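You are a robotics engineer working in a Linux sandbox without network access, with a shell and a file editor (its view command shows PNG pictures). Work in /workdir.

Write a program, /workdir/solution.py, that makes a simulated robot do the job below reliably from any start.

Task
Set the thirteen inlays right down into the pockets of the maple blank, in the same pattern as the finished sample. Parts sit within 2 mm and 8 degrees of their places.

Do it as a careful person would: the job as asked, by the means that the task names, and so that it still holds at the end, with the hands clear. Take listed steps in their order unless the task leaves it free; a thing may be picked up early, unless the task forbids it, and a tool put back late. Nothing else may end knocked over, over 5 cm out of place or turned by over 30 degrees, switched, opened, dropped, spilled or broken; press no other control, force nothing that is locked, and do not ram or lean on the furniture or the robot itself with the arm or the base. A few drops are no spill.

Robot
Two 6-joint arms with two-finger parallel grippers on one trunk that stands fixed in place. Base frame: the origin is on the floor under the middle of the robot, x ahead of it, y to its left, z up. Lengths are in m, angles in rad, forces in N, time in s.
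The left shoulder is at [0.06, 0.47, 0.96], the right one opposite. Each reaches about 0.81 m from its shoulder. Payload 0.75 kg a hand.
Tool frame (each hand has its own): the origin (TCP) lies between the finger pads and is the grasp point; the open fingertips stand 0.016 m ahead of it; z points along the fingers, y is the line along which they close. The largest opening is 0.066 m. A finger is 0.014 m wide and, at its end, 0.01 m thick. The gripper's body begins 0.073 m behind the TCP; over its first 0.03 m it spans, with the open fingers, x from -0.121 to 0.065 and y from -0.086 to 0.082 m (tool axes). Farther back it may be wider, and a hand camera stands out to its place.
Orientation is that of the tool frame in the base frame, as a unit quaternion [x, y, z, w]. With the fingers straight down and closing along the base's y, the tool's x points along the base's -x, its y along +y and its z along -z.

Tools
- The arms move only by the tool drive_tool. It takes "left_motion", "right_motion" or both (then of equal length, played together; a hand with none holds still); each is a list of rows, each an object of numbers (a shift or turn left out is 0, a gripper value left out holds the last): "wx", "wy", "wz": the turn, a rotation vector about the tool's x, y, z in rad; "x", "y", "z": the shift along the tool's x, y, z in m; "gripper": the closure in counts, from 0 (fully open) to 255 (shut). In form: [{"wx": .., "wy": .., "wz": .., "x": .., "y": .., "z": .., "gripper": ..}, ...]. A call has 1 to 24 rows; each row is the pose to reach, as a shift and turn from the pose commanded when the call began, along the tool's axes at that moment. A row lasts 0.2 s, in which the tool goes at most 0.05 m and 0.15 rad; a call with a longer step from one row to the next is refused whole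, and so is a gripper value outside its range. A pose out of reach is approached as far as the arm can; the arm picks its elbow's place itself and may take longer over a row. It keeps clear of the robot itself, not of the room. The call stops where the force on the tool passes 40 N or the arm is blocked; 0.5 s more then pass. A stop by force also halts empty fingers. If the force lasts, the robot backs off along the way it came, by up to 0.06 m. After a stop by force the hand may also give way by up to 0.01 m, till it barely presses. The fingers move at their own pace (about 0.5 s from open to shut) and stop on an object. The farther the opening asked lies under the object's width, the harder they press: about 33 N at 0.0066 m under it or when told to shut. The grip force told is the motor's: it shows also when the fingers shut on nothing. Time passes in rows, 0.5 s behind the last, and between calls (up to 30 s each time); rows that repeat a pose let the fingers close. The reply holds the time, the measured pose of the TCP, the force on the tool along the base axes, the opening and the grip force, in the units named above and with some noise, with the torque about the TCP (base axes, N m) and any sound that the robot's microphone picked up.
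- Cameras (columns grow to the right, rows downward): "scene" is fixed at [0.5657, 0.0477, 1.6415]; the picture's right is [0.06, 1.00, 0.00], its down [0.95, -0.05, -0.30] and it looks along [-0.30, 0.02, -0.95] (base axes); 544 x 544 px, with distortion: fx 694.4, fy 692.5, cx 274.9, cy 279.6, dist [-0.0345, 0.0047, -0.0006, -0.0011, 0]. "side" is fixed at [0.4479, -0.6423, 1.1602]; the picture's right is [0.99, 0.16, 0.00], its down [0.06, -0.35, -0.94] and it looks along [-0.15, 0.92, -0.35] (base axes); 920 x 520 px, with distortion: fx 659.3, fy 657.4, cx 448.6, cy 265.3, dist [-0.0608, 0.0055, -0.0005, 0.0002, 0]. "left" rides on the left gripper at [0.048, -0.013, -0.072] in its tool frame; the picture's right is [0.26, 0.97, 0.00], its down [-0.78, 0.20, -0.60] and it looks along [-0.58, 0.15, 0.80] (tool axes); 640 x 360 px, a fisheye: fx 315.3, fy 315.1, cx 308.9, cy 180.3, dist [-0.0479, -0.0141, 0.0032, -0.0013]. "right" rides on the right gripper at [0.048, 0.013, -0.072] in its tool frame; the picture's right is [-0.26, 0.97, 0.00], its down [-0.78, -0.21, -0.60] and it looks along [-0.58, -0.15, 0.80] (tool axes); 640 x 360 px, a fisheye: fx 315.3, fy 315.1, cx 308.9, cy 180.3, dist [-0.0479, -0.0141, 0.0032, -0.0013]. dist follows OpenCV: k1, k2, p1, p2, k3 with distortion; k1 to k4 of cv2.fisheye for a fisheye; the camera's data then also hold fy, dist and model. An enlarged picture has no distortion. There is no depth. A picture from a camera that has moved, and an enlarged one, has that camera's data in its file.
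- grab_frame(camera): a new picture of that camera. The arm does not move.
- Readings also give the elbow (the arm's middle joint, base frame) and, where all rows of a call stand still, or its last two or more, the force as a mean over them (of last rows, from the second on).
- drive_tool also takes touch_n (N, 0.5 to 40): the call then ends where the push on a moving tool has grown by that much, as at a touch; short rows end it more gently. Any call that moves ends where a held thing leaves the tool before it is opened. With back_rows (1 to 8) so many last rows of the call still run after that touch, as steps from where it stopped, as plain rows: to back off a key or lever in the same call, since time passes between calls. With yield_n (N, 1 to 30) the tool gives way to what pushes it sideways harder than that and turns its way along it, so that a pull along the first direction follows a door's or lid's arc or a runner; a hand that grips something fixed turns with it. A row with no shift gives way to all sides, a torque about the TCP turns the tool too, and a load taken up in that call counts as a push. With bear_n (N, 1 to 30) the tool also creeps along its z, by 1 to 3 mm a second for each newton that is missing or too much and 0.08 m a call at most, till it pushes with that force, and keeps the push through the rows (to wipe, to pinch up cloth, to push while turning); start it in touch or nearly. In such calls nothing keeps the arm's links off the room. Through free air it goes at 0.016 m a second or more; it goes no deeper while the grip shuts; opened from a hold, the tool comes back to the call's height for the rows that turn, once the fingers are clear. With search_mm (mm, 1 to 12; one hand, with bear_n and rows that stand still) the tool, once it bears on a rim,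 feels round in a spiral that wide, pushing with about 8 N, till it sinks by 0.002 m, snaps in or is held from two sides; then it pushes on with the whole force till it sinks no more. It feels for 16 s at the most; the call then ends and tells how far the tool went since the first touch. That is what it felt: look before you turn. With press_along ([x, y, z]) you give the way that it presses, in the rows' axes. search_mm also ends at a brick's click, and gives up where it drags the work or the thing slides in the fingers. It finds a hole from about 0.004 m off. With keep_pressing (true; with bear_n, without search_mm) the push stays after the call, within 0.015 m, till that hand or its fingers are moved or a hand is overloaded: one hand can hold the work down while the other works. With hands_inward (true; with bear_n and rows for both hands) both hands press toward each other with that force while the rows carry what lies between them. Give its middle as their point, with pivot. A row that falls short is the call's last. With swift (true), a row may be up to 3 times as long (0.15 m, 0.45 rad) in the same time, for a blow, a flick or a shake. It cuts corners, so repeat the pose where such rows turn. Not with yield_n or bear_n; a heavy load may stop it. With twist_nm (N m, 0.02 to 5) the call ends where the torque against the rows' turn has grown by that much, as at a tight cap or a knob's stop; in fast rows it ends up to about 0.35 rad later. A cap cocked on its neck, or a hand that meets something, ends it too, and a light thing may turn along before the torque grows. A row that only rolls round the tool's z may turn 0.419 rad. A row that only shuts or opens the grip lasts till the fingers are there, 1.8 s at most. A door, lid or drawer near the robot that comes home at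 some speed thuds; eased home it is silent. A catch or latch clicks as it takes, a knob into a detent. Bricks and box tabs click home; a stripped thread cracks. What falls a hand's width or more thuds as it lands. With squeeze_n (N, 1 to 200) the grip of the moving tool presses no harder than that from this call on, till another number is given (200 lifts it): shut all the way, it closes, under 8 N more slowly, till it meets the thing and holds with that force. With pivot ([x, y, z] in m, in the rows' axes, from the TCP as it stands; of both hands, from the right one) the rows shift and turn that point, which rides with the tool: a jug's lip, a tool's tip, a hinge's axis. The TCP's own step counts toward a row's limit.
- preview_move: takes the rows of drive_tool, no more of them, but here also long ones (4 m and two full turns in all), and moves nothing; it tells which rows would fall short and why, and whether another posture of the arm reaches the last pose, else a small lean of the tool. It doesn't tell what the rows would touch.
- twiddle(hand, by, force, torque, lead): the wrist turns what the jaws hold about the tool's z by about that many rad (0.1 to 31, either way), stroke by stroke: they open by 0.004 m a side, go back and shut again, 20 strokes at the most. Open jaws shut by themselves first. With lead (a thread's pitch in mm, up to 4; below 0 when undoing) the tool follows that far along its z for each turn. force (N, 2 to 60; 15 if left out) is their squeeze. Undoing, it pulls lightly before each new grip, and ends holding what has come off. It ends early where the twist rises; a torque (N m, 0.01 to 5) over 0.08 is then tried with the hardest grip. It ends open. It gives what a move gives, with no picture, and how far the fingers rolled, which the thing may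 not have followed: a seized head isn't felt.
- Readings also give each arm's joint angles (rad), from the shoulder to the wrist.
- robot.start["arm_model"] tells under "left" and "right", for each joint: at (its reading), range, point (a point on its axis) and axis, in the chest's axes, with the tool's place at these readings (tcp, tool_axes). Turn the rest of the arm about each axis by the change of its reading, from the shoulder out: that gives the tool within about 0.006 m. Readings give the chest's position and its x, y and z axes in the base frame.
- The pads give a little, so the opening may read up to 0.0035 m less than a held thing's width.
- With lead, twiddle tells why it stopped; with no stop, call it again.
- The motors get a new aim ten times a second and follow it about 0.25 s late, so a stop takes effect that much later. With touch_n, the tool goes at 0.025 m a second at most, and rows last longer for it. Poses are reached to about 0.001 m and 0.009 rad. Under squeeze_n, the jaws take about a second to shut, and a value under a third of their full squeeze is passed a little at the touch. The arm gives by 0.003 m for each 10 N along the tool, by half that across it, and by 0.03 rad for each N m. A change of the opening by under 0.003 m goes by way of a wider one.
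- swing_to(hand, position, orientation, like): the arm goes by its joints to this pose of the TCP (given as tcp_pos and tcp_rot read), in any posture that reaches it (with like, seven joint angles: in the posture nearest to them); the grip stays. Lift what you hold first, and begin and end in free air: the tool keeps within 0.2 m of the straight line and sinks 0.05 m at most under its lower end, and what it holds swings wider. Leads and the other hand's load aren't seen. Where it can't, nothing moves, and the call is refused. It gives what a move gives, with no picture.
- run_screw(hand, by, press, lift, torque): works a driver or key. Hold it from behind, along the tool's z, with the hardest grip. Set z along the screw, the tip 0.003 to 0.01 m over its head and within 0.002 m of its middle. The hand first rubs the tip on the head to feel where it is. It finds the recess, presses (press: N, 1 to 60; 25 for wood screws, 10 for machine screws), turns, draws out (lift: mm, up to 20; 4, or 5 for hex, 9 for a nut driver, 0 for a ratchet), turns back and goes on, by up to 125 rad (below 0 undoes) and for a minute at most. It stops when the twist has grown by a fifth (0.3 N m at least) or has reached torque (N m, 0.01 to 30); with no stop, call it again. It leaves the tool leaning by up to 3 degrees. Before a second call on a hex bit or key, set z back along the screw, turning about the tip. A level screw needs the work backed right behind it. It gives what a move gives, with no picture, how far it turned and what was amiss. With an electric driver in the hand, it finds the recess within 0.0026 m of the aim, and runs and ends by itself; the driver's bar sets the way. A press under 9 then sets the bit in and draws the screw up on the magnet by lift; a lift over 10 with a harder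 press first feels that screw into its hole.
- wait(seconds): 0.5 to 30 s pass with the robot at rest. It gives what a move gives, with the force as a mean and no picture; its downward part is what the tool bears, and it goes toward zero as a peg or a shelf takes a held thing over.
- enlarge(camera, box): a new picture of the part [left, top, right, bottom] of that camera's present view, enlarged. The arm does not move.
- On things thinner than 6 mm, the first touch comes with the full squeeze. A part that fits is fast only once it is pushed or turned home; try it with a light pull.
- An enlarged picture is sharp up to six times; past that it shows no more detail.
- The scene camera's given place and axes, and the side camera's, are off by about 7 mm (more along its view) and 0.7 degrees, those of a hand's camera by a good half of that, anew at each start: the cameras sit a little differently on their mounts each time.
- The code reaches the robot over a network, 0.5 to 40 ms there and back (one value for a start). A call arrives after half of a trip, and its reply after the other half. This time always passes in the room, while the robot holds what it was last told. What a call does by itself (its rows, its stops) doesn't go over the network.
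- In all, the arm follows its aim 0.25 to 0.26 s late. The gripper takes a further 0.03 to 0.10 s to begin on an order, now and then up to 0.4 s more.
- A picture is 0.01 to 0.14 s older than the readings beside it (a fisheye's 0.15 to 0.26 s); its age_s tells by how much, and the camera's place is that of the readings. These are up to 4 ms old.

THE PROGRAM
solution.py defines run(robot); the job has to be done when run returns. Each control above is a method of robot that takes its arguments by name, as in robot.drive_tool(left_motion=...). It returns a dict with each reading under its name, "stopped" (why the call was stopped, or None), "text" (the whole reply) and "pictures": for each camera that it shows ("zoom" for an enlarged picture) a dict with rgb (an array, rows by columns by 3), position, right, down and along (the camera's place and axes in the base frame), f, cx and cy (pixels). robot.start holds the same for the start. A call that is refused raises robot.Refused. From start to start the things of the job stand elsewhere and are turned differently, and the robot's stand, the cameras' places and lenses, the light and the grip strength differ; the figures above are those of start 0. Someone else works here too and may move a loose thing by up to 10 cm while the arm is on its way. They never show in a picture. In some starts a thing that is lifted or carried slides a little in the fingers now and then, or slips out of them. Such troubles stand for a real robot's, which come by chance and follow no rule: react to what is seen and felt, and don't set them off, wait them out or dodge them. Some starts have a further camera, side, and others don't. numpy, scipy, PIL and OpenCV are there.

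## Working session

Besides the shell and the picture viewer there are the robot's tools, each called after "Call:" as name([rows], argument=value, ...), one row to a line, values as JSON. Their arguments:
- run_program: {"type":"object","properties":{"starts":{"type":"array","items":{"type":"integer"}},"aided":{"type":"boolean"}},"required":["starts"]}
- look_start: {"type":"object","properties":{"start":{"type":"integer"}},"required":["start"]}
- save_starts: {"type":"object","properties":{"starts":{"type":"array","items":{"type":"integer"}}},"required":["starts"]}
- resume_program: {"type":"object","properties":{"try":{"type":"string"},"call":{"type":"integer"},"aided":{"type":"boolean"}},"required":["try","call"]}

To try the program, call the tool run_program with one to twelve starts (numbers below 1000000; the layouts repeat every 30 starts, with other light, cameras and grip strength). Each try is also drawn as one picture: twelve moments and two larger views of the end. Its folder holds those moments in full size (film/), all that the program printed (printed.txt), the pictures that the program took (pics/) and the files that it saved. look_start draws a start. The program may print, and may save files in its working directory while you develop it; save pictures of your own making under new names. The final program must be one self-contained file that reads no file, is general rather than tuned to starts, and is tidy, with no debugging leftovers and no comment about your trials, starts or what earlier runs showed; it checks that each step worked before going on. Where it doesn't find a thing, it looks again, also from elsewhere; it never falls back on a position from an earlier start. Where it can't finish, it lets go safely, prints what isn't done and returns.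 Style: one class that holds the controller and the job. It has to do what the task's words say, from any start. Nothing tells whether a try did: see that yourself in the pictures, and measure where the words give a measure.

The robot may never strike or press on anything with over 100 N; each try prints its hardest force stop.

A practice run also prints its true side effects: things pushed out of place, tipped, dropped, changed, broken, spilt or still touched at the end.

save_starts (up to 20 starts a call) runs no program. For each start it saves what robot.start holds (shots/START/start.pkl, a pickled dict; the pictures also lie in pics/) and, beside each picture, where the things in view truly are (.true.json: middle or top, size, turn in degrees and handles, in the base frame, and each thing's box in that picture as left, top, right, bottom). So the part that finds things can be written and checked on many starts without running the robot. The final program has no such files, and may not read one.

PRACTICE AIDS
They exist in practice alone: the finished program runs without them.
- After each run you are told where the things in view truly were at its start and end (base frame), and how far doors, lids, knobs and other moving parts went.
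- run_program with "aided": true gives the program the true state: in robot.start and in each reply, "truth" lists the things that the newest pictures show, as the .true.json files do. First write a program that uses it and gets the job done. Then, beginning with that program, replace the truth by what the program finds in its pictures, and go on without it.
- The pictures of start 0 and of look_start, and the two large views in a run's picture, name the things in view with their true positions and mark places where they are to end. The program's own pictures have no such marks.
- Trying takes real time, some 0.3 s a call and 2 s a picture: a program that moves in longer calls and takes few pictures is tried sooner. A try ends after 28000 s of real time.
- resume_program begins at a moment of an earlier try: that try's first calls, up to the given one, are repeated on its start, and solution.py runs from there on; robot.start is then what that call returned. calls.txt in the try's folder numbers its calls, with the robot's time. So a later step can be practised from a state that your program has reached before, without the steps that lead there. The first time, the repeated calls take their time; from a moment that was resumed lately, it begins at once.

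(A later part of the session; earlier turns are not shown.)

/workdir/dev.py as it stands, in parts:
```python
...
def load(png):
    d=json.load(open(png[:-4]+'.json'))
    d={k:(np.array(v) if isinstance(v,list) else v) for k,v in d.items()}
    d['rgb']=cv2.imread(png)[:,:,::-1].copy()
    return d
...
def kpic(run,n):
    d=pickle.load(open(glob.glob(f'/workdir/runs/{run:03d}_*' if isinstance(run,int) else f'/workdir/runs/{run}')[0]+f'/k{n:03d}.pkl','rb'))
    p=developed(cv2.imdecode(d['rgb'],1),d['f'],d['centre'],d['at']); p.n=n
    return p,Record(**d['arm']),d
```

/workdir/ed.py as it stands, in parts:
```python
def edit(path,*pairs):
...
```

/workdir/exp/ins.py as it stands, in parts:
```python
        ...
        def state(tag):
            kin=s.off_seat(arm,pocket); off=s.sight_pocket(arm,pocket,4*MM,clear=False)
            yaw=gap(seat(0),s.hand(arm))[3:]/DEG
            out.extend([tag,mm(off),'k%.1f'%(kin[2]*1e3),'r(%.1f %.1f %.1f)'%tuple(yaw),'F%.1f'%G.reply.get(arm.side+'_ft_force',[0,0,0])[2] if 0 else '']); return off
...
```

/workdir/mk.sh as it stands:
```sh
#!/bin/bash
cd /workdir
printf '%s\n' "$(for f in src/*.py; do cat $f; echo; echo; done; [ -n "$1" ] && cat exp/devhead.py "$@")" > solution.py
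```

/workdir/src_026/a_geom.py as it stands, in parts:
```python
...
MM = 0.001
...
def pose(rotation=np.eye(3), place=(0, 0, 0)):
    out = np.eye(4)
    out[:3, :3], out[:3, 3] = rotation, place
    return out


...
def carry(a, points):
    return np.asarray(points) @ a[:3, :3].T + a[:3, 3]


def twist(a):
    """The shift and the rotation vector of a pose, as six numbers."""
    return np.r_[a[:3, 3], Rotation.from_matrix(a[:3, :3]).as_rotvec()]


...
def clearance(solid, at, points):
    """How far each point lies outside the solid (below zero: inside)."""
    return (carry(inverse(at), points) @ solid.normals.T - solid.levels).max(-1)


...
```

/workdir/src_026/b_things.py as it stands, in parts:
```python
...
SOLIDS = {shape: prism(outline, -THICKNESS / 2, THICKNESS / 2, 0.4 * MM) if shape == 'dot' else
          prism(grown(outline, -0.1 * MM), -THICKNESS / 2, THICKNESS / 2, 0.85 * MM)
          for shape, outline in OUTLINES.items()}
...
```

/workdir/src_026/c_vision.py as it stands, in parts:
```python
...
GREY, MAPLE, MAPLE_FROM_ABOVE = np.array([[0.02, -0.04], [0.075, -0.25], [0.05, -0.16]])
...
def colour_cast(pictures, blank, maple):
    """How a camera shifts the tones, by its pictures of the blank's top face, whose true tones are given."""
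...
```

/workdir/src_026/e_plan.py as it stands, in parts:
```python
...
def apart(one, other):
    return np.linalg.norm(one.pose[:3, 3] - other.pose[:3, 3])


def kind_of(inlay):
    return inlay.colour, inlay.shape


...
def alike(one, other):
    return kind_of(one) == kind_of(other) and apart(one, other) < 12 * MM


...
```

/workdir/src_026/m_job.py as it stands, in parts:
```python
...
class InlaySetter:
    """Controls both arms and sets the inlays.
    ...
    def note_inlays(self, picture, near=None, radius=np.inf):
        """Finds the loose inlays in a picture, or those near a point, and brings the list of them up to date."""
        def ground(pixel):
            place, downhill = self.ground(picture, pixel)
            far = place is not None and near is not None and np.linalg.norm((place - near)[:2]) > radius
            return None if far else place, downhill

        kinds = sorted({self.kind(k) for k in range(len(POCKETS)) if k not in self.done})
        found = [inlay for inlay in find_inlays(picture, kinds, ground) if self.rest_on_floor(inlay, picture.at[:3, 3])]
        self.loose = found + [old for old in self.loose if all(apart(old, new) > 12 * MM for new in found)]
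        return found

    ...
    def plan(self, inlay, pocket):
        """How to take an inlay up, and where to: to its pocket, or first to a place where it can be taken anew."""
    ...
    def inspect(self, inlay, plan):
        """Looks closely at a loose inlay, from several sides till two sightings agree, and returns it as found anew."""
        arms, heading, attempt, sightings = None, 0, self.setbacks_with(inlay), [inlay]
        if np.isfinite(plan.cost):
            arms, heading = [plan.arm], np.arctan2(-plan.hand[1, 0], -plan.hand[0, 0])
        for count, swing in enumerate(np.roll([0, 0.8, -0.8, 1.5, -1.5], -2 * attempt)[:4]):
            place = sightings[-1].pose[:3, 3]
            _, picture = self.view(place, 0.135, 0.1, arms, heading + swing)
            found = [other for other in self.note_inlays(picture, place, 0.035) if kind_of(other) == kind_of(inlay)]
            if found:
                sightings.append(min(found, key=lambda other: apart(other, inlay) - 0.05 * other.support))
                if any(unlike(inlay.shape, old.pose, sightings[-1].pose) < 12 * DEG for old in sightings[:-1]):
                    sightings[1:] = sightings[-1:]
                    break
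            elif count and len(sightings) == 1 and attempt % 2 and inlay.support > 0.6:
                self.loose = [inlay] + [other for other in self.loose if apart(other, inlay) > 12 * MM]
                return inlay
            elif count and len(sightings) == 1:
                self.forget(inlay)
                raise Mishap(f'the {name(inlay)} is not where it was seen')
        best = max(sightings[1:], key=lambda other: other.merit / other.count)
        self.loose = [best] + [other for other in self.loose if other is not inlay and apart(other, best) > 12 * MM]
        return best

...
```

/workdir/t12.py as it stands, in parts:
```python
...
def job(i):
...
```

View /tmp/m.png

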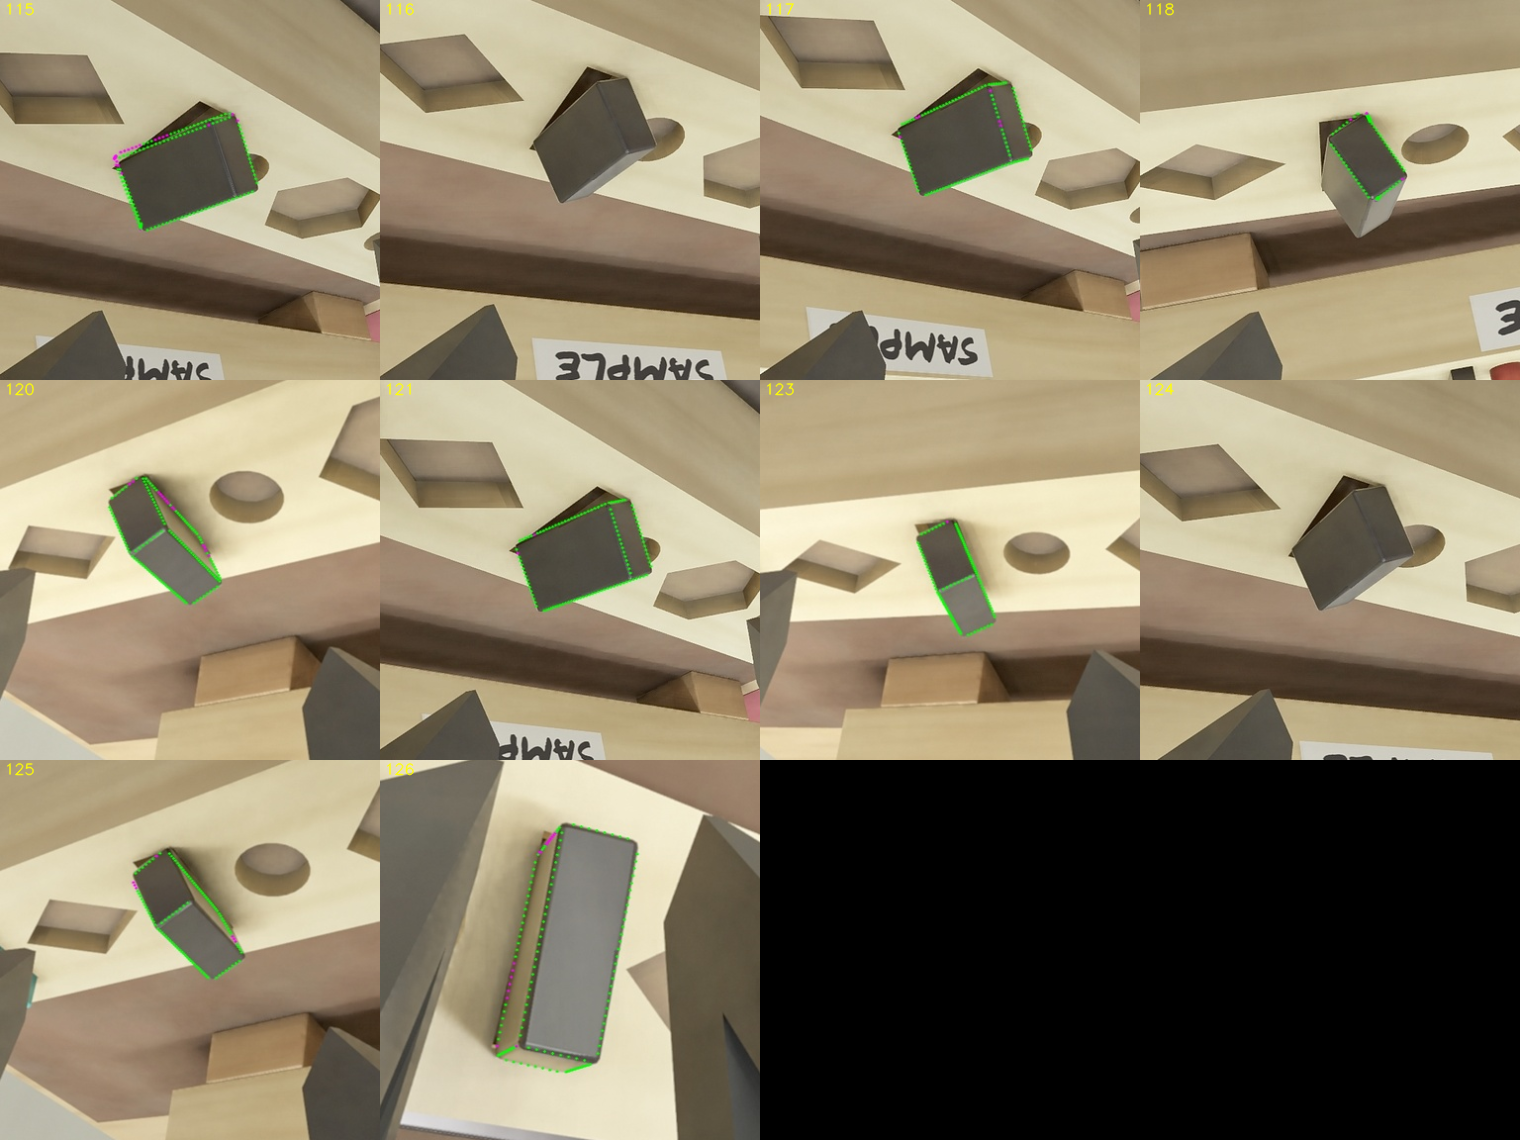

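```bash
cd /workdir && grep -n "12 \* MM" src/m_job.py | grep -E "apart|alike"; grep -n "alike" src/*.py; cat > /tmp/e.py <<'EOF'
from ed import edit
edit('src/e_plan.py',
"""def kind_of(inlay):""",'''def clashing(one, other):
    """Whether two sightings of inlays take up the same room, so that only one of them can be true."""
    core = carry(other.pose, SOLIDS[other.shape].points / 2)
    return apart(one, other) < 12 * MM or clearance(SOLIDS[one.shape], one.pose, core).min() < 0


def kind_of(inlay):''')
edit('src/m_job.py',
"if all(apart(old, new) > 12 * MM for new in found)]","if not any(clashing(old, new) for new in found)]",
"self.loose = [inlay] + [other for other in self.loose if apart(other, inlay) > 12 * MM]","self.loose = [inlay] + [other for other in self.loose if not clashing(other, inlay)]",
"if other is not inlay and apart(other, best) > 12 * MM]","if other is not inlay and not clashing(other, best)]")
EOF
PYTHONPATH=. python3 /tmp/e.py; cat > t42.py <<'EOF'
from dev import *
class R: start=pickle.load(open(f'/workdir/shots/22/start.pkl','rb'))
j=InlaySetter(R); j.colours='red black teal purple black red teal red black purple teal black red'.split()
S={}
for n in (115,117,118,121):
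    p,arm,d=kpic('027_start292',n); j.state[24:]=twist(d['blank'])[[0,1,5]]; j.bench=d['bench']; j.board=d['board']; j.sample=d['sample']; j.done=d['done']; j.loose=[]
    p.cast=colour_cast([p],j.blank,MAPLE); f=j.note_inlays(p,np.array([.604,-.01,.795]),.035); S[n]=f[0] if f else None
    print(n,[(x.shape,(x.pose[:3,3]*1e3).round(1),round(x.merit/x.count,2)) for x in f])
ph=S[118]
for n in (115,117,121):
    x=S[n]; print(n,'apart %.1f'%(apart(x,ph)*1e3),'clash',clashing(ph,x),clashing(x,ph),end=' ')
    j.loose=[x,ph]; a=j.plan(x,4).cost; j.loose=[x]; print('plan with phantom %.1f without %.1f'%(a,j.plan(x,4).cost))
from t12 import job
print('true neighbours that clash:',sum(clashing(a,b) for i in range(30) for L in [job(i).loose] for a in L for b in L if a is not b))
EOF
python3 t42.py
```

```text
505:        self.loose = found + [old for old in self.loose if all(apart(old, new) > 12 * MM for new in found)]
714:                self.loose = [inlay] + [other for other in self.loose if apart(other, inlay) > 12 * MM]
720:        self.loose = [best] + [other for other in self.loose if other is not inlay and apart(other, best) > 12 * MM]
src/e_plan.py:146:def alike(one, other):
src/m_job.py:519:        return sum(alike(inlay, other) for other in self.setbacks)
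src/m_job.py:540:            if kind_of(old) in lacking and not any(alike(old, new) for new in self.loose):
115 [('bar', array([603.5, -10.6, 794. ]), np.float64(0.06))]
117 [('bar', array([603.7, -11.1, 794.9]), np.float64(0.18))]
118 [('bar', array([602.9,  -8.6, 794.9]), np.float64(0.26))]
121 [('bar', array([605. , -10.5, 794.8]), np.float64(0.21))]
115 apart 2.3 clash True True plan with phantom inf without 8.8
117 apart 2.6 clash True True plan with phantom inf without 8.6
121 apart 2.9 clash True True plan with phantom inf without 9.3
true neighbours that clash: 0
```

```bash
cd /workdir && grep calibrated runs/027_start292/log.txt | cut -c1-70; C=$(grep 'calibrated right' runs/027_start292/log.txt | sed -e 's/.*cast \[ *//' -e 's/\].*//' -e 's/  */,/'); sed -i "s/p.cast=colour_cast(\[p\],j.blank,MAPLE);/p.cast=np.array([$C]) if arm.side=='right' else colour_cast([p],j.blank,MAPLE); block(p,fingers(p.at@inverse(arm.mount),arm.opening));/; /true neighbours/d" t42.py; python3 t42.py
```

```text
  15    30 calibrated left cast [-0.0221  0.0301] [-0.3885  0.0397  0.
  29    58 calibrated right cast [-0.0425  0.0541] [-0.0278 -0.0362 -0
115 [('bar', array([603.2, -11.6, 794.4]), np.float64(0.2))]
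117 [('bar', array([603.7, -11.1, 794.9]), np.float64(0.18))]
118 [('bar', array([592.1,  -7.7, 797.4]), np.float64(-0.15))]
121 [('bar', array([605. , -10.5, 794.8]), np.float64(0.2))]
115 apart 12.1 clash True True plan with phantom inf without 8.4
117 apart 12.3 clash True True plan with phantom inf without 8.6
121 apart 13.4 clash True True plan with phantom inf without 9.3
```

```bash
cd /workdir && cat > /tmp/e.py <<'EOF'
from ed import edit
edit('src/e_plan.py',"return kind_of(one) == kind_of(other) and apart(one, other) < 12 * MM","return kind_of(one) == kind_of(other) and clashing(one, other)")
EOF
PYTHONPATH=. python3 /tmp/e.py; awk 'length>120 {print FILENAME":"FNR}' src/*.py; ./mk.sh exp/none.py; python3 t12.py 9; rm -rf runs/00* runs/01*
```

```text
9 0.576 13s ord 7s
```

Call:
run_program(starts=[294,295,296,297,298,299,303,307,308,310,314,322])

```text
start 294: the program ran to its end; ended at 1171 s after 505 calls; force stops 0; side effects: none; picture: runs/028_start294/film.png
truly, at the start (base frame, m): red arrow inlay middle [0.553, 0.016, 0.747], turned -73.0 degrees; black dot inlay middle [0.472, -0.002, 0.753], turned 86.0 degrees; teal bar inlay middle [0.516, -0.132, 0.753], turned 3.0 degrees; purple diamond inlay middle [0.459, -0.168, 0.753], turned 55.0 degrees; black bar inlay middle [0.424, 0.078, 0.746], turned -104.0 degrees; red dot inlay middle [0.503, -0.007, 0.753], turned 89.0 degrees; teal lozenge inlay middle [0.472, -0.054, 0.753], turned -82.0 degrees; red dot inlay middle [0.53, -0.168, 0.753], turned 160.0 degrees; black bar inlay middle [0.409, -0.247, 0.746], turned 0.0 degrees; purple diamond inlay middle [0.439, 0.037, 0.748], turned 99.0 degrees; teal bar inlay middle [0.517, -0.08, 0.753], turned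 -10.0 degrees; black dot inlay middle [0.471, -0.106, 0.753], turned 87.0 degrees; red arrow inlay middle [0.491, 0.098, 0.753], turned -162.0 degrees; green cue tip middle [0.462, 0.219, 0.761], turned -90.0 degrees; blue cue tip middle [0.462, 0.273, 0.761], turned -90.0 degrees; white ferrule middle [0.51, 0.219, 0.759], turned -90.0 degrees
truly, at the end (base frame, m): red arrow inlay middle [0.603, -0.204, 0.789], turned -89.0 degrees; black dot inlay middle [0.601, 0.049, 0.789], turned 20.0 degrees; teal bar inlay middle [0.602, -0.161, 0.789], turned -90.0 degrees; purple diamond inlay middle [0.602, -0.136, 0.789], turned 90.0 degrees; black bar inlay middle [0.601, -0.018, 0.789], turned 91.0 degrees; red dot inlay middle [0.602, -0.035, 0.789], turned 135.0 degrees; teal lozenge inlay middle [0.602, -0.064, 0.789], turned -89.0 degrees; red dot inlay middle [0.602, -0.094, 0.789], turned -103.0 degrees; black bar inlay middle [0.602, -0.111, 0.789], turned 91.0 degrees; purple diamond inlay middle [0.601, 0.007, 0.789], turned 90.0 degrees; teal bar inlay middle [0.601, 0.032, 0.789], turned 90.0 degrees; black dot inlay middle [0.603, -0.178, 0.789], turned -149.0 degrees; red arrow inlay middle [0.601, 0.075, 0.789], turned 90.0 degrees; brown cue tip middle [0.462, 0.381, 0.761], turned -90.0 degrees; black cue tip middle [0.462, 0.327, 0.761], turned -90.0 degrees; blue cue tip middle [0.462, 0.273, 0.761], turned -90.0 degrees
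All thirteen inlays are set.

start 295: the program ran to its end; ended at 969 s after 437 calls; force stops 0; side effects: none; picture: runs/028_start295/film.png
truly, at the start (base frame, m): red arrow inlay middle [0.471, -0.029, 0.753], turned -99.0 degrees; black dot inlay middle [0.427, -0.056, 0.753], turned 88.0 degrees; teal bar inlay middle [0.476, -0.185, 0.753], turned 5.0 degrees; purple diamond inlay middle [0.374, -0.242, 0.746], turned -109.0 degrees; black bar inlay middle [0.366, 0.087, 0.746], turned 39.0 degrees; red dot inlay middle [0.473, -0.081, 0.753], turned 93.0 degrees; teal lozenge inlay middle [0.428, -0.108, 0.753], turned -80.0 degrees; red dot inlay middle [0.509, -0.222, 0.746], turned -88.0 degrees; black bar inlay middle [0.437, -0.313, 0.746], turned -69.0 degrees; purple diamond inlay middle [0.408, -0.002, 0.753], turned -110.0 degrees; teal bar inlay middle [0.474, -0.133, 0.753], turned -8.0 degrees; black dot inlay middle [0.421, -0.177, 0.753], turned -70.0 degrees; red arrow inlay middle [0.481, 0.077, 0.753], turned -54.0 degrees; green cue tip middle [0.412, 0.169, 0.761], turned -90.0 degrees; felt-topped inlay board middle [0.451, -0.108, 0.743], turned -88.0 degrees; white ferrule middle [0.46, 0.169, 0.759], turned -90.0 degrees
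truly, at the end (base frame, m): red arrow inlay middle [0.553, -0.255, 0.789], turned -90.0 degrees; black dot inlay middle [0.552, -0.001, 0.789], turned 59.0 degrees; teal bar inlay middle [0.552, -0.211, 0.789], turned 90.0 degrees; purple diamond inlay middle [0.552, -0.186, 0.789], turned -90.0 degrees; black bar inlay middle [0.552, -0.068, 0.789], turned 90.0 degrees; red dot inlay middle [0.552, -0.086, 0.789], turned 50.0 degrees; teal lozenge inlay middle [0.552, -0.115, 0.789], turned -90.0 degrees; red dot inlay middle [0.552, -0.144, 0.789], turned 15.0 degrees; black bar inlay middle [0.552, -0.161, 0.789], turned -89.0 degrees; purple diamond inlay middle [0.552, -0.043, 0.789], turned -90.0 degrees; teal bar inlay middle [0.552, -0.018, 0.789], turned -90.0 degrees; black dot inlay middle [0.553, -0.228, 0.789], turned -151.0 degrees; red arrow inlay middle [0.551, 0.025, 0.789], turned 90.0 degrees; brown cue tip middle [0.412, 0.331, 0.761], turned -90.0 degrees; black cue tip middle [0.412, 0.277, 0.761], turned -90.0 degrees; white ferrule middle [0.46, 0.331, 0.759], turned -90.0 degrees
All thirteen inlays are set.

start 296: the program ran to its end; ended at 1023 s after 475 calls; force stops 0; side effects: none; picture: runs/028_start296/film.png
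truly, at the start (base frame, m): red arrow inlay middle [0.39, 0.077, 0.753], turned -42.0 degrees; black dot inlay middle [0.341, 0.042, 0.753], turned 85.0 degrees; teal bar inlay middle [0.383, -0.089, 0.753], turned 2.0 degrees; purple diamond inlay middle [0.338, -0.114, 0.753], turned 99.0 degrees; black bar inlay middle [0.28, 0.1, 0.746], turned 144.0 degrees; red dot inlay middle [0.385, 0.015, 0.753], turned 90.0 degrees; teal lozenge inlay middle [0.34, -0.01, 0.753], turned -83.0 degrees; red dot inlay middle [0.354, -0.152, 0.753], turned -160.0 degrees; black bar inlay middle [0.295, -0.202, 0.746], turned -157.0 degrees; purple diamond inlay middle [0.277, 0.056, 0.746], turned 24.0 degrees; teal bar inlay middle [0.384, -0.037, 0.753], turned -11.0 degrees; black dot inlay middle [0.324, -0.052, 0.753], turned -117.0 degrees; red arrow inlay middle [0.378, 0.175, 0.752], turned -35.0 degrees; orange tip clamp middle [0.41, 0.269, 0.773], turned -90.0 degrees; white ferrule middle [0.36, 0.269, 0.759], turned -90.0 degrees; green cue tip middle [0.312, 0.269, 0.761], turned -90.0 degrees
truly, at the end (base frame, m): red arrow inlay middle [0.453, -0.155, 0.789], turned -90.0 degrees; black dot inlay middle [0.453, 0.099, 0.789], turned 179.0 degrees; teal bar inlay middle [0.453, -0.111, 0.789], turned -90.0 degrees; purple diamond inlay middle [0.453, -0.086, 0.789], turned -90.0 degrees; black bar inlay middle [0.453, 0.031, 0.789], turned -90.0 degrees; red dot inlay middle [0.453, 0.014, 0.789], turned 104.0 degrees; teal lozenge inlay middle [0.453, -0.015, 0.789], turned -90.0 degrees; red dot inlay middle [0.453, -0.044, 0.789], turned 2.0 degrees; black bar inlay middle [0.453, -0.061, 0.789], turned 90.0 degrees; purple diamond inlay middle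 [0.453, 0.056, 0.789], turned 90.0 degrees; teal bar inlay middle [0.453, 0.081, 0.789], turned 89.0 degrees; black dot inlay middle [0.453, -0.129, 0.789], turned -106.0 degrees; red arrow inlay middle [0.453, 0.125, 0.789], turned 90.0 degrees; black cue tip middle [0.312, 0.377, 0.761], turned -90.0 degrees; brown cue tip middle [0.312, 0.431, 0.761], turned -90.0 degrees; blue cue tip middle [0.312, 0.323, 0.761], turned -90.0 degrees
M110 the right arm stopped: stopped in row 15 (right hand): the held thing left the tool; the commanded pose is now the measured one
M398 the fingers did not close on the red arrow as they should
M424 the right arm stopped: stopped in row 21 (right hand): the held thing left the tool; the commanded pose is now the measured one
All thirteen inlays are set.

start 297: the program ran to its end; ended at 860 s after 387 calls; force stops 0; side effects: none; picture: runs/028_start297/film.png
truly, at the start (base frame, m): red arrow inlay middle [0.483, -0.035, 0.753], turned -100.0 degrees; black dot inlay middle [0.438, -0.061, 0.753], turned 87.0 degrees; teal bar inlay middle [0.48, -0.224, 0.753], turned -36.0 degrees; purple diamond inlay middle [0.38, -0.245, 0.746], turned 152.0 degrees; black bar inlay middle [0.392, 0.034, 0.746], turned 31.0 degrees; red dot inlay middle [0.484, -0.087, 0.753], turned 92.0 degrees; teal lozenge inlay middle [0.381, -0.091, 0.746], turned 30.0 degrees; red dot inlay middle [0.493, -0.271, 0.753], turned -92.0 degrees; black bar inlay middle [0.464, -0.32, 0.746], turned -69.0 degrees; purple diamond inlay middle [0.389, -0.024, 0.746], turned 133.0 degrees; teal bar inlay middle [0.485, -0.157, 0.753], turned -140.0 degrees; black dot inlay middle [0.411, -0.182, 0.746], turned -89.0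 degrees; red arrow inlay middle [0.477, 0.083, 0.747], turned 179.0 degrees; green cue tip middle [0.412, 0.169, 0.761], turned -90.0 degrees; white ferrule middle [0.46, 0.169, 0.759], turned -90.0 degrees; felt-topped inlay board middle [0.462, -0.113, 0.743], turned -89.0 degrees
truly, at the end (base frame, m): red arrow inlay middle [0.553, -0.255, 0.789], turned -90.0 degrees; black dot inlay middle [0.553, -0.001, 0.789], turned 63.0 degrees; teal bar inlay middle [0.553, -0.211, 0.789], turned -90.0 degrees; purple diamond inlay middle [0.553, -0.187, 0.789], turned -90.0 degrees; black bar inlay middle [0.553, -0.069, 0.789], turned -90.0 degrees; red dot inlay middle [0.553, -0.086, 0.789], turned -137.0 degrees; teal lozenge inlay middle [0.553, -0.115, 0.789], turned -90.0 degrees; red dot inlay middle [0.553, -0.144, 0.789], turned -3.0 degrees; black bar inlay middle [0.553, -0.161, 0.789], turned -90.0 degrees; purple diamond inlay middle [0.553, -0.044, 0.789], turned 90.0 degrees; teal bar inlay middle [0.553, -0.019, 0.789], turned -89.0 degrees; black dot inlay middle [0.553, -0.229, 0.789], turned 14.0 degrees; red arrow inlay middle [0.553, 0.024, 0.789], turned 90.0 degrees; brown cue tip middle [0.412, 0.331, 0.761], turned -90.0 degrees; black cue tip middle [0.412, 0.277, 0.761], turned -90.0 degrees; brass thumb nut middle [0.433, 0.495, 0.747], turned -90.0 degrees
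All thirteen inlays are set.

start 298: the program ran to its end; ended at 1416 s after 669 calls; force stops 0; side effects: none; picture: runs/028_start298/film.png
truly, at the start (base frame, m): red arrow inlay middle [0.517, 0.023, 0.753], turned -35.0 degrees; black dot inlay middle [0.454, 0.005, 0.753], turned 84.0 degrees; teal bar inlay middle [0.5, -0.146, 0.753], turned -94.0 degrees; purple diamond inlay middle [0.431, -0.177, 0.753], turned -48.0 degrees; black bar inlay middle [0.447, 0.126, 0.753], turned -71.0 degrees; red dot inlay middle [0.498, -0.023, 0.753], turned 89.0 degrees; teal lozenge inlay middle [0.445, -0.063, 0.753], turned -173.0 degrees; red dot inlay middle [0.546, -0.208, 0.746], turned -18.0 degrees; black bar inlay middle [0.521, -0.264, 0.746], turned -119.0 degrees; purple diamond inlay middle [0.455, 0.057, 0.753], turned 94.0 degrees; teal bar inlay middle [0.496, -0.075, 0.753], turned -12.0 degrees; black dot inlay middle [0.438, -0.114, 0.753], turned 16.0 degrees; red arrow inlay middle [0.531, 0.129, 0.746], turned 130.0 degrees; green cue tip middle [0.462, 0.219, 0.761], turned -90.0 degrees; felt-topped inlay board middle [0.475, -0.048, 0.743], turned -92.0 degrees; blue cue tip middle [0.462, 0.273, 0.761], turned -90.0 degrees
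truly, at the end (base frame, m): red arrow inlay middle [0.601, -0.205, 0.789], turned -90.0 degrees; black dot inlay middle [0.6, 0.048, 0.789], turned 15.0 degrees; teal bar inlay middle [0.601, -0.162, 0.789], turned -90.0 degrees; purple diamond inlay middle [0.6, -0.137, 0.789], turned -90.0 degrees; black bar inlay middle [0.601, -0.019, 0.789], turned -90.0 degrees; red dot inlay middle [0.601, -0.036, 0.789], turned 161.0 degrees; teal lozenge inlay middle [0.601, -0.066, 0.789], turned 90.0 degrees; red dot inlay middle [0.601, -0.095, 0.789], turned 115.0 degrees; black bar inlay middle [0.601, -0.112, 0.789], turned -90.0 degrees; purple diamond inlay middle [0.6, 0.006, 0.789], turned -90.0 degrees; teal bar inlay middle [0.6, 0.03, 0.789], turned 90.0 degrees; black dot inlay middle [0.601, -0.179, 0.789], turned -63.0 degrees; red arrow inlay middle [0.6, 0.074, 0.789], turned 90.0 degrees; brown cue tip middle [0.462, 0.381, 0.761], turned -90.0 degrees; black cue tip middle [0.462, 0.327, 0.761], turned -90.0 degrees; blue cue tip middle [0.462, 0.273, 0.761], turned -90.0 degrees
M368 the purple diamond does not sit in its pocket
M453 the purple diamond does not sit in its pocket
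M509 the fingers did not close on the purple diamond as they should
M528 the fingers did not close on the purple diamond as they should
M550 the purple diamond sits badly in the fingers
M552 the left arm stopped: stopped in row 11 (left hand): the held thing left the tool; the commanded pose is now the measured one
All thirteen inlays are set.

start 299: the program ran to its end; ended at 842 s after 398 calls; force stops 0; side effects: none; picture: runs/028_start299/film.png
truly, at the start (base frame, m): red arrow inlay middle [0.473, 0.113, 0.753], turned -101.0 degrees; black dot inlay middle [0.428, 0.087, 0.753], turned 86.0 degrees; teal bar inlay middle [0.473, -0.043, 0.753], turned 3.0 degrees; purple diamond inlay middle [0.375, -0.081, 0.746], turned 52.0 degrees; black bar inlay middle [0.378, 0.124, 0.746], turned 167.0 degrees; red dot inlay middle [0.502, 0.064, 0.746], turned 162.0 degrees; teal lozenge inlay middle [0.374, 0.006, 0.746], turned 56.0 degrees; red dot inlay middle [0.505, -0.064, 0.746], turned -179.0 degrees; black bar inlay middle [0.386, -0.17, 0.746], turned -31.0 degrees; purple diamond inlay middle [0.365, 0.193, 0.746], turned 125.0 degrees; teal bar inlay middle [0.473, 0.009, 0.753], turned -10.0 degrees; black dot inlay middle [0.428, -0.017, 0.753], turned 87.0 degrees; red arrow inlay middle [0.463, 0.197, 0.753], turned 159.0 degrees; felt-topped inlay board middle [0.451, 0.035, 0.743], turned -90.0 degrees; green cue tip middle [0.412, 0.319, 0.761], turned -90.0 degrees; blue cue tip middle [0.412, 0.373, 0.761], turned -90.0 degrees
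truly, at the end (base frame, m): red arrow inlay middle [0.554, -0.104, 0.789], turned -90.0 degrees; black dot inlay middle [0.554, 0.149, 0.789], turned 145.0 degrees; teal bar inlay middle [0.554, -0.061, 0.789], turned -90.0 degrees; purple diamond inlay middle [0.554, -0.036, 0.789], turned 90.0 degrees; black bar inlay middle [0.554, 0.081, 0.789], turned 90.0 degrees; red dot inlay middle [0.554, 0.064, 0.789], turned 67.0 degrees; teal lozenge inlay middle [0.553, 0.035, 0.789], turned 90.0 degrees; red dot inlay middle [0.553, 0.006, 0.789], turned -84.0 degrees; black bar inlay middle [0.553, -0.011, 0.789], turned 90.0 degrees; purple diamond inlay middle [0.553, 0.107, 0.789], turned 90.0 degrees; teal bar inlay middle [0.553, 0.131, 0.789], turned 90.0 degrees; black dot inlay middle [0.554, -0.078, 0.789], turned 56.0 degrees; red arrow inlay middle [0.553, 0.175, 0.789], turned 90.0 degrees; blue cue tip middle [0.412, 0.373, 0.761], turned -90.0 degrees; black cue tip middle [0.412, 0.427, 0.761], turned -90.0 degrees; green cue tip middle [0.412, 0.319, 0.761], turned -90.0 degrees
All thirteen inlays are set.

start 303: the program ran to its end; ended at 1143 s after 549 calls; force stops 0; side effects: none; picture: runs/028_start303/film.png
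truly, at the start (base frame, m): red arrow inlay middle [0.533, 0.115, 0.753], turned -102.0 degrees; black dot inlay middle [0.448, 0.035, 0.746], turned 171.0 degrees; teal bar inlay middle [0.531, -0.041, 0.753], turned 2.0 degrees; purple diamond inlay middle [0.485, -0.066, 0.753], turned 99.0 degrees; black bar inlay middle [0.489, 0.194, 0.753], turned -7.0 degrees; red dot inlay middle [0.517, 0.076, 0.753], turned -131.0 degrees; teal lozenge inlay middle [0.487, 0.038, 0.753], turned -83.0 degrees; red dot inlay middle [0.509, -0.112, 0.753], turned 122.0 degrees; black bar inlay middle [0.437, -0.067, 0.746], turned -70.0 degrees; purple diamond inlay middle [0.488, 0.142, 0.753], turned 95.0 degrees; teal bar inlay middle [0.531, 0.011, 0.753], turned -11.0 degrees; black dot inlay middle [0.476, -0.019, 0.753], turned -50.0 degrees; red arrow inlay middle [0.549, 0.166, 0.753], turned -112.0 degrees; green cue tip middle [0.462, 0.319, 0.761], turned -90.0 degrees; felt-topped inlay board middle [0.51, 0.038, 0.743], turned -91.0 degrees; white ferrule middle [0.51, 0.319, 0.759], turned -90.0 degrees
truly, at the end (base frame, m): red arrow inlay middle [0.596, -0.108, 0.789], turned -91.0 degrees; black dot inlay middle [0.602, 0.145, 0.789], turned 91.0 degrees; teal bar inlay middle [0.597, -0.064, 0.789], turned -91.0 degrees; purple diamond inlay middle [0.597, -0.039, 0.789], turned 89.0 degrees; black bar inlay middle [0.6, 0.078, 0.789], turned -91.0 degrees; red dot inlay middle [0.6, 0.061, 0.789], turned 149.0 degrees; teal lozenge inlay middle [0.599, 0.032, 0.789], turned -91.0 degrees; red dot inlay middle [0.598, 0.003, 0.789], turned 84.0 degrees; black bar inlay middle [0.598, -0.015, 0.789], turned -92.0 degrees; purple diamond inlay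 middle [0.601, 0.103, 0.789], turned 89.0 degrees; teal bar inlay middle [0.601, 0.128, 0.789], turned -91.0 degrees; black dot inlay middle [0.597, -0.082, 0.789], turned 14.0 degrees; red arrow inlay middle [0.602, 0.171, 0.789], turned 89.0 degrees; green cue tip middle [0.462, 0.319, 0.761], turned -90.0 degrees; white ferrule middle [0.51, 0.373, 0.759], turned -90.0 degrees; white ferrule middle [0.51, 0.319, 0.759], turned -90.0 degrees
M354 the black bar does not go into its pocket
All thirteen inlays are set.

start 307: the program ran to its end; ended at 1907 s after 959 calls; force stops 0; side effects: none; picture: runs/028_start307/film.png
truly, at the start (base frame, m): red arrow inlay middle [0.523, 0.063, 0.753], turned -101.0 degrees; black dot inlay middle [0.492, 0.046, 0.753], turned 133.0 degrees; teal bar inlay middle [0.527, -0.112, 0.753], turned -134.0 degrees; purple diamond inlay middle [0.478, -0.119, 0.753], turned 100.0 degrees; black bar inlay middle [0.425, 0.175, 0.746], turned -95.0 degrees; red dot inlay middle [0.523, 0.011, 0.753], turned 91.0 degrees; teal lozenge inlay middle [0.421, -0.008, 0.746], turned -57.0 degrees; red dot inlay middle [0.523, -0.145, 0.753], turned 82.0 degrees; black bar inlay middle [0.437, -0.214, 0.746], turned -160.0 degrees; purple diamond inlay middle [0.418, 0.069, 0.746], turned -48.0 degrees; teal bar inlay middle [0.523, -0.041, 0.753], turned -10.0 degrees; black dot inlay middle [0.445, -0.069, 0.746], turned -86.0 degrees; red arrow inlay middle [0.523, 0.115, 0.753], turned -86.0 degrees; green cue tip middle [0.462, 0.269, 0.761], turned -90.0 degrees; blue cue tip middle [0.462, 0.323, 0.761], turned -90.0 degrees; white ferrule middle [0.51, 0.269, 0.759], turned -90.0 degrees
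truly, at the end (base frame, m): red arrow inlay middle [0.604, -0.156, 0.789], turned -91.0 degrees; black dot inlay middle [0.61, 0.098, 0.789], turned 14.0 degrees; teal bar inlay middle [0.605, -0.112, 0.789], turned -91.0 degrees; purple diamond inlay middle [0.605, -0.087, 0.789], turned 89.0 degrees; black bar inlay middle [0.608, 0.03, 0.789], turned -91.0 degrees; red dot inlay middle [0.607, 0.013, 0.789], turned 106.0 degrees; teal lozenge inlay middle [0.607, -0.016, 0.789], turned -91.0 degrees; red dot inlay middle [0.606, -0.045, 0.789], turned 39.0 degrees; black bar inlay middle [0.606, -0.062, 0.789], turned 89.0 degrees; purple diamond inlay middle [0.609, 0.055, 0.789], turned -91.0 degrees; teal bar inlay middle [0.609, 0.08, 0.789], turned -91.0 degrees; black dot inlay middle [0.605, -0.129, 0.789], turned 90.0 degrees; red arrow inlay middle [0.611, 0.124, 0.789], turned 88.0 degrees; black cue tip middle [0.462, 0.377, 0.761], turned -90.0 degrees; brown cue tip middle [0.462, 0.431, 0.761], turned -90.0 degrees; blue cue tip middle [0.462, 0.323, 0.761], turned -90.0 degrees
M131 the teal bar does not sit in its pocket
M440 the black dot does not sit in its pocket
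M568 the left arm stopped: stopped in row 4 (left hand): the held thing left the tool; the commanded pose is now the measured one
M600 the black dot is not where it was seen
M639 the black dot is not where it was seen
M674 the left arm stopped: stopped in row 1 (left hand): the held thing left the tool; the commanded pose is now the measured one
M740 the fingers did not close on the black dot as they should
M752 the black dot cannot be reached
M802 the black dot is not under the hand
M841 the fingers did not close on the black dot as they should
M892 the red arrow does not sit in its pocket
All thirteen inlays are set.

start 308: the program ran to its end; ended at 1159 s after 529 calls; force stops 0; side effects: none; picture: runs/028_start308/film.png
truly, at the start (base frame, m): red arrow inlay middle [0.545, 0.031, 0.753], turned 10.0 degrees; black dot inlay middle [0.491, -0.04, 0.753], turned 87.0 degrees; teal bar inlay middle [0.539, -0.169, 0.753], turned 4.0 degrees; purple diamond inlay middle [0.489, -0.18, 0.753], turned 23.0 degrees; black bar inlay middle [0.416, 0.034, 0.746], turned 38.0 degrees; red dot inlay middle [0.536, -0.065, 0.753], turned 92.0 degrees; teal lozenge inlay middle [0.431, -0.032, 0.746], turned -82.0 degrees; red dot inlay middle [0.54, -0.221, 0.753], turned 83.0 degrees; black bar inlay middle [0.438, -0.241, 0.746], turned -76.0 degrees; purple diamond inlay middle [0.476, 0.13, 0.746], turned 100.0 degrees; teal bar inlay middle [0.538, -0.117, 0.753], turned -9.0 degrees; black dot inlay middle [0.493, -0.144, 0.753], turned 88.0 degrees; red arrow inlay middle [0.529, 0.105, 0.747], turned 139.0 degrees; green cue tip middle [0.462, 0.219, 0.761], turned -90.0 degrees; blue cue tip middle [0.462, 0.273, 0.761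], turned -90.0 degrees; white ferrule middle [0.51, 0.219, 0.759], turned -90.0 degrees
truly, at the end (base frame, m): red arrow inlay middle [0.602, -0.205, 0.789], turned -90.0 degrees; black dot inlay middle [0.603, 0.048, 0.789], turned 17.0 degrees; teal bar inlay middle [0.602, -0.162, 0.789], turned -91.0 degrees; purple diamond inlay middle [0.603, -0.137, 0.789], turned 90.0 degrees; black bar inlay middle [0.602, -0.019, 0.789], turned -90.0 degrees; red dot inlay middle [0.603, -0.036, 0.789], turned 164.0 degrees; teal lozenge inlay middle [0.603, -0.065, 0.789], turned -90.0 degrees; red dot inlay middle [0.603, -0.094, 0.789], turned 65.0 degrees; black bar inlay middle [0.603, -0.112, 0.789], turned 90.0 degrees; purple diamond inlay middle [0.602, 0.006, 0.789], turned 91.0 degrees; teal bar inlay middle [0.602, 0.031, 0.789], turned 90.0 degrees; black dot inlay middle [0.603, -0.179, 0.789], turned 23.0 degrees; red arrow inlay middle [0.603, 0.074, 0.789], turned 90.0 degrees; brown cue tip middle [0.462, 0.381, 0.761], turned -90.0 degrees; black cue tip middle [0.462, 0.327, 0.761], turned -90.0 degrees; blue cue tip middle [0.462, 0.273, 0.761], turned -90.0 degrees
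M322 the black bar sits badly in the fingers
All thirteen inlays are set.

start 310: the program ran to its end; ended at 912 s after 420 calls; force stops 0; side effects: none; picture: runs/028_start310/film.png
truly, at the start (base frame, m): red arrow inlay middle [0.508, 0.103, 0.753], turned -101.0 degrees; black dot inlay middle [0.457, 0.09, 0.753], turned -103.0 degrees; teal bar inlay middle [0.507, -0.053, 0.753], turned 3.0 degrees; purple diamond inlay middle [0.462, -0.079, 0.753], turned 100.0 degrees; black bar inlay middle [0.49, 0.224, 0.746], turned -77.0 degrees; red dot inlay middle [0.508, 0.051, 0.753], turned 91.0 degrees; teal lozenge inlay middle [0.436, 0.028, 0.751], turned -54.0 degrees; red dot inlay middle [0.518, -0.125, 0.753], turned 85.0 degrees; black bar inlay middle [0.434, -0.133, 0.75], turned 91.0 degrees; purple diamond inlay middle [0.464, 0.129, 0.753], turned 96.0 degrees; teal bar inlay middle [0.508, -0.001, 0.753], turned -10.0 degrees; black dot inlay middle [0.462, -0.027, 0.753], turned 87.0 degrees; red arrow inlay middle [0.509, 0.155, 0.753], turned -86.0 degrees; felt-topped inlay board middle [0.486, 0.025, 0.743], turned -90.0 degrees; pocketed maple blank middle [0.603, 0.035, 0.764], turned -90.0 degrees; green cue tip middle [0.462, 0.319, 0.761], turned -90.0 degrees
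truly, at the end (base frame, m): red arrow inlay middle [0.603, -0.105, 0.789], turned -90.0 degrees; black dot inlay middle [0.603, 0.148, 0.789], turned 123.0 degrees; teal bar inlay middle [0.603, -0.061, 0.789], turned -91.0 degrees; purple diamond inlay middle [0.603, -0.036, 0.789], turned 90.0 degrees; black bar inlay middle [0.603, 0.081, 0.789], turned -90.0 degrees; red dot inlay middle [0.603, 0.064, 0.789], turned 120.0 degrees; teal lozenge inlay middle [0.603, 0.035, 0.789], turned 90.0 degrees; red dot inlay middle [0.603, 0.006, 0.789], turned 76.0 degrees; black bar inlay middle [0.603, -0.011, 0.789], turned -90.0 degrees; purple diamond inlay middle [0.603, 0.106, 0.789], turned 90.0 degrees; teal bar inlay middle [0.603, 0.132, 0.789], turned -90.0 degrees; black dot inlay middle [0.603, -0.078, 0.789], turned -180.0 degrees; red arrow inlay middle [0.603, 0.175, 0.789], turned 90.0 degrees; black cue tip middle [0.462, 0.427, 0.761], turned -90.0 degrees; blue cue tip middle [0.462, 0.373, 0.761], turned -90.0 degrees; green cue tip middle [0.462, 0.319, 0.761], turned -90.0 degrees
M222 the left arm stopped: stopped in row 8 (left hand): the held thing left the tool; the commanded pose is now the measured one
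All thirteen inlays are set.

start 314: the program ran to its end; ended at 1953 s after 976 calls; force stops 0; side effects: none; picture: runs/028_start314/film.png
truly, at the start (base frame, m): red arrow inlay middle [0.524, 0.126, 0.753], turned -100.0 degrees; black dot inlay middle [0.479, 0.1, 0.753], turned 87.0 degrees; teal bar inlay middle [0.559, -0.049, 0.744], turned 172.0 degrees; purple diamond inlay middle [0.481, -0.056, 0.753], turned 101.0 degrees; black bar inlay middle [0.43, 0.22, 0.746], turned 27.0 degrees; red dot inlay middle [0.524, 0.074, 0.753], turned 92.0 degrees; teal lozenge inlay middle [0.423, 0.114, 0.746], turned -155.0 degrees; red dot inlay middle [0.485, -0.163, 0.746], turned 77.0 degrees; black bar inlay middle [0.422, -0.155, 0.746], turned -36.0 degrees; purple diamond inlay middle [0.442, 0.168, 0.748], turned -100.0 degrees; teal bar inlay middle [0.525, 0.022, 0.753], turned -9.0 degrees; black dot inlay middle [0.48, -0.004, 0.753], turned 88.0 degrees; red arrow inlay middle [0.499, 0.215, 0.753], turned -42.0 degrees; green cue tip middle [0.462, 0.319, 0.761], turned -90.0 degrees; felt-topped inlay board middle [0.503, 0.048, 0.743], turned -89.0 degrees; white ferrule middle [0.51, 0.319, 0.759], turned -90.0 degrees
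truly, at the end (base frame, m): red arrow inlay middle [0.604, -0.105, 0.789], turned -90.0 degrees; black dot inlay middle [0.604, 0.148, 0.789], turned -34.0 degrees; teal bar inlay middle [0.604, -0.062, 0.789], turned 90.0 degrees; purple diamond inlay middle [0.604, -0.037, 0.789], turned 90.0 degrees; black bar inlay middle [0.604, 0.081, 0.789], turned -90.0 degrees; red dot inlay middle [0.603, 0.063, 0.792], turned 116.0 degrees; teal lozenge inlay middle [0.604, 0.034, 0.789], turned -91.0 degrees; red dot inlay middle [0.604, 0.005, 0.789], turned 25.0 degrees; black bar inlay middle [0.604, -0.012, 0.789], turned -90.0 degrees; purple diamond inlay middle [0.604, 0.106, 0.789], turned -90.0 degrees; teal bar inlay middle [0.604, 0.131, 0.789], turned 90.0 degrees; black dot inlay middle [0.604, -0.079, 0.789], turned 138.0 degrees; red arrow inlay middle [0.604, 0.174, 0.789], turned 90.0 degrees; black cue tip middle [0.462, 0.427, 0.761], turned -90.0 degrees; blue cue tip middle [0.462, 0.373, 0.761], turned -90.0 degrees; brown cue tip middle [0.462, 0.481, 0.761], turned -90.0 degrees
M290 the red dot does not sit in its pocket
M309 the red dot is not under the hand
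M533 the red dot does not sit in its pocket
M554 the fingers did not close on the red dot as they should
M623 the red dot is not where it was seen
M682 the left arm stopped: stopped in row 16 (left hand): the held thing left the tool; the commanded pose is now the measured one
M717 the fingers did not close on the red dot as they should
M786 the fingers did not close on the red dot as they should
M798 the red dot cannot be reached
M838 the red dot cannot be reached
M880 the red dot cannot be reached
M894 the red dot is not where it was seen
Not set: red dot (pocket 8 from the right)

start 322: the program ran to its end; ended at 999 s after 471 calls; force stops 0; side effects: none; picture: runs/028_start322/film.png
truly, at the start (base frame, m): red arrow inlay middle [0.505, 0.112, 0.753], turned -103.0 degrees; black dot inlay middle [0.469, 0.124, 0.753], turned 116.0 degrees; teal bar inlay middle [0.5, -0.044, 0.753], turned 1.0 degrees; purple diamond inlay middle [0.447, -0.09, 0.753], turned 117.0 degrees; black bar inlay middle [0.409, 0.216, 0.746], turned 31.0 degrees; red dot inlay middle [0.503, 0.06, 0.753], turned 89.0 degrees; teal lozenge inlay middle [0.457, 0.036, 0.753], turned -84.0 degrees; red dot inlay middle [0.548, -0.139, 0.746], turned 9.0 degrees; black bar inlay middle [0.433, -0.152, 0.75], turned -31.0 degrees; purple diamond inlay middle [0.489, 0.159, 0.753], turned -25.0 degrees; teal bar inlay middle [0.516, -0.009, 0.753], turned -118.0 degrees; black dot inlay middle [0.456, -0.016, 0.753], turned 85.0 degrees; red arrow inlay middle [0.513, 0.206, 0.753], turned -139.0 degrees; green cue tip middle [0.462, 0.319, 0.761], turned -90.0 degrees; felt-topped inlay board middle [0.48, 0.035, 0.743], turned -92.0 degrees; white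 ferrule middle [0.51, 0.319, 0.759], turned -90.0 degrees
truly, at the end (base frame, m): red arrow inlay middle [0.605, -0.104, 0.789], turned -90.0 degrees; black dot inlay middle [0.604, 0.149, 0.789], turned -176.0 degrees; teal bar inlay middle [0.605, -0.061, 0.789], turned -91.0 degrees; purple diamond inlay middle [0.605, -0.036, 0.789], turned 90.0 degrees; black bar inlay middle [0.605, 0.082, 0.789], turned -89.0 degrees; red dot inlay middle [0.605, 0.064, 0.789], turned 12.0 degrees; teal lozenge inlay middle [0.605, 0.036, 0.789], turned -90.0 degrees; red dot inlay middle [0.605, 0.006, 0.789], turned 94.0 degrees; black bar inlay middle [0.605, -0.011, 0.789], turned 90.0 degrees; purple diamond inlay middle [0.604, 0.107, 0.789], turned -90.0 degrees; teal bar inlay middle [0.604, 0.132, 0.789], turned -90.0 degrees; black dot inlay middle [0.605, -0.078, 0.789], turned 147.0 degrees; red arrow inlay middle [0.604, 0.175, 0.789], turned 90.0 degrees; blue cue tip middle [0.462, 0.373, 0.761], turned -90.0 degrees; black cue tip middle [0.462, 0.427, 0.761], turned -90.0 degrees; green cue tip middle [0.462, 0.319, 0.761], turned -90.0 degrees
M136 the black dot is not where it was seen
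All thirteen inlays are set.
```

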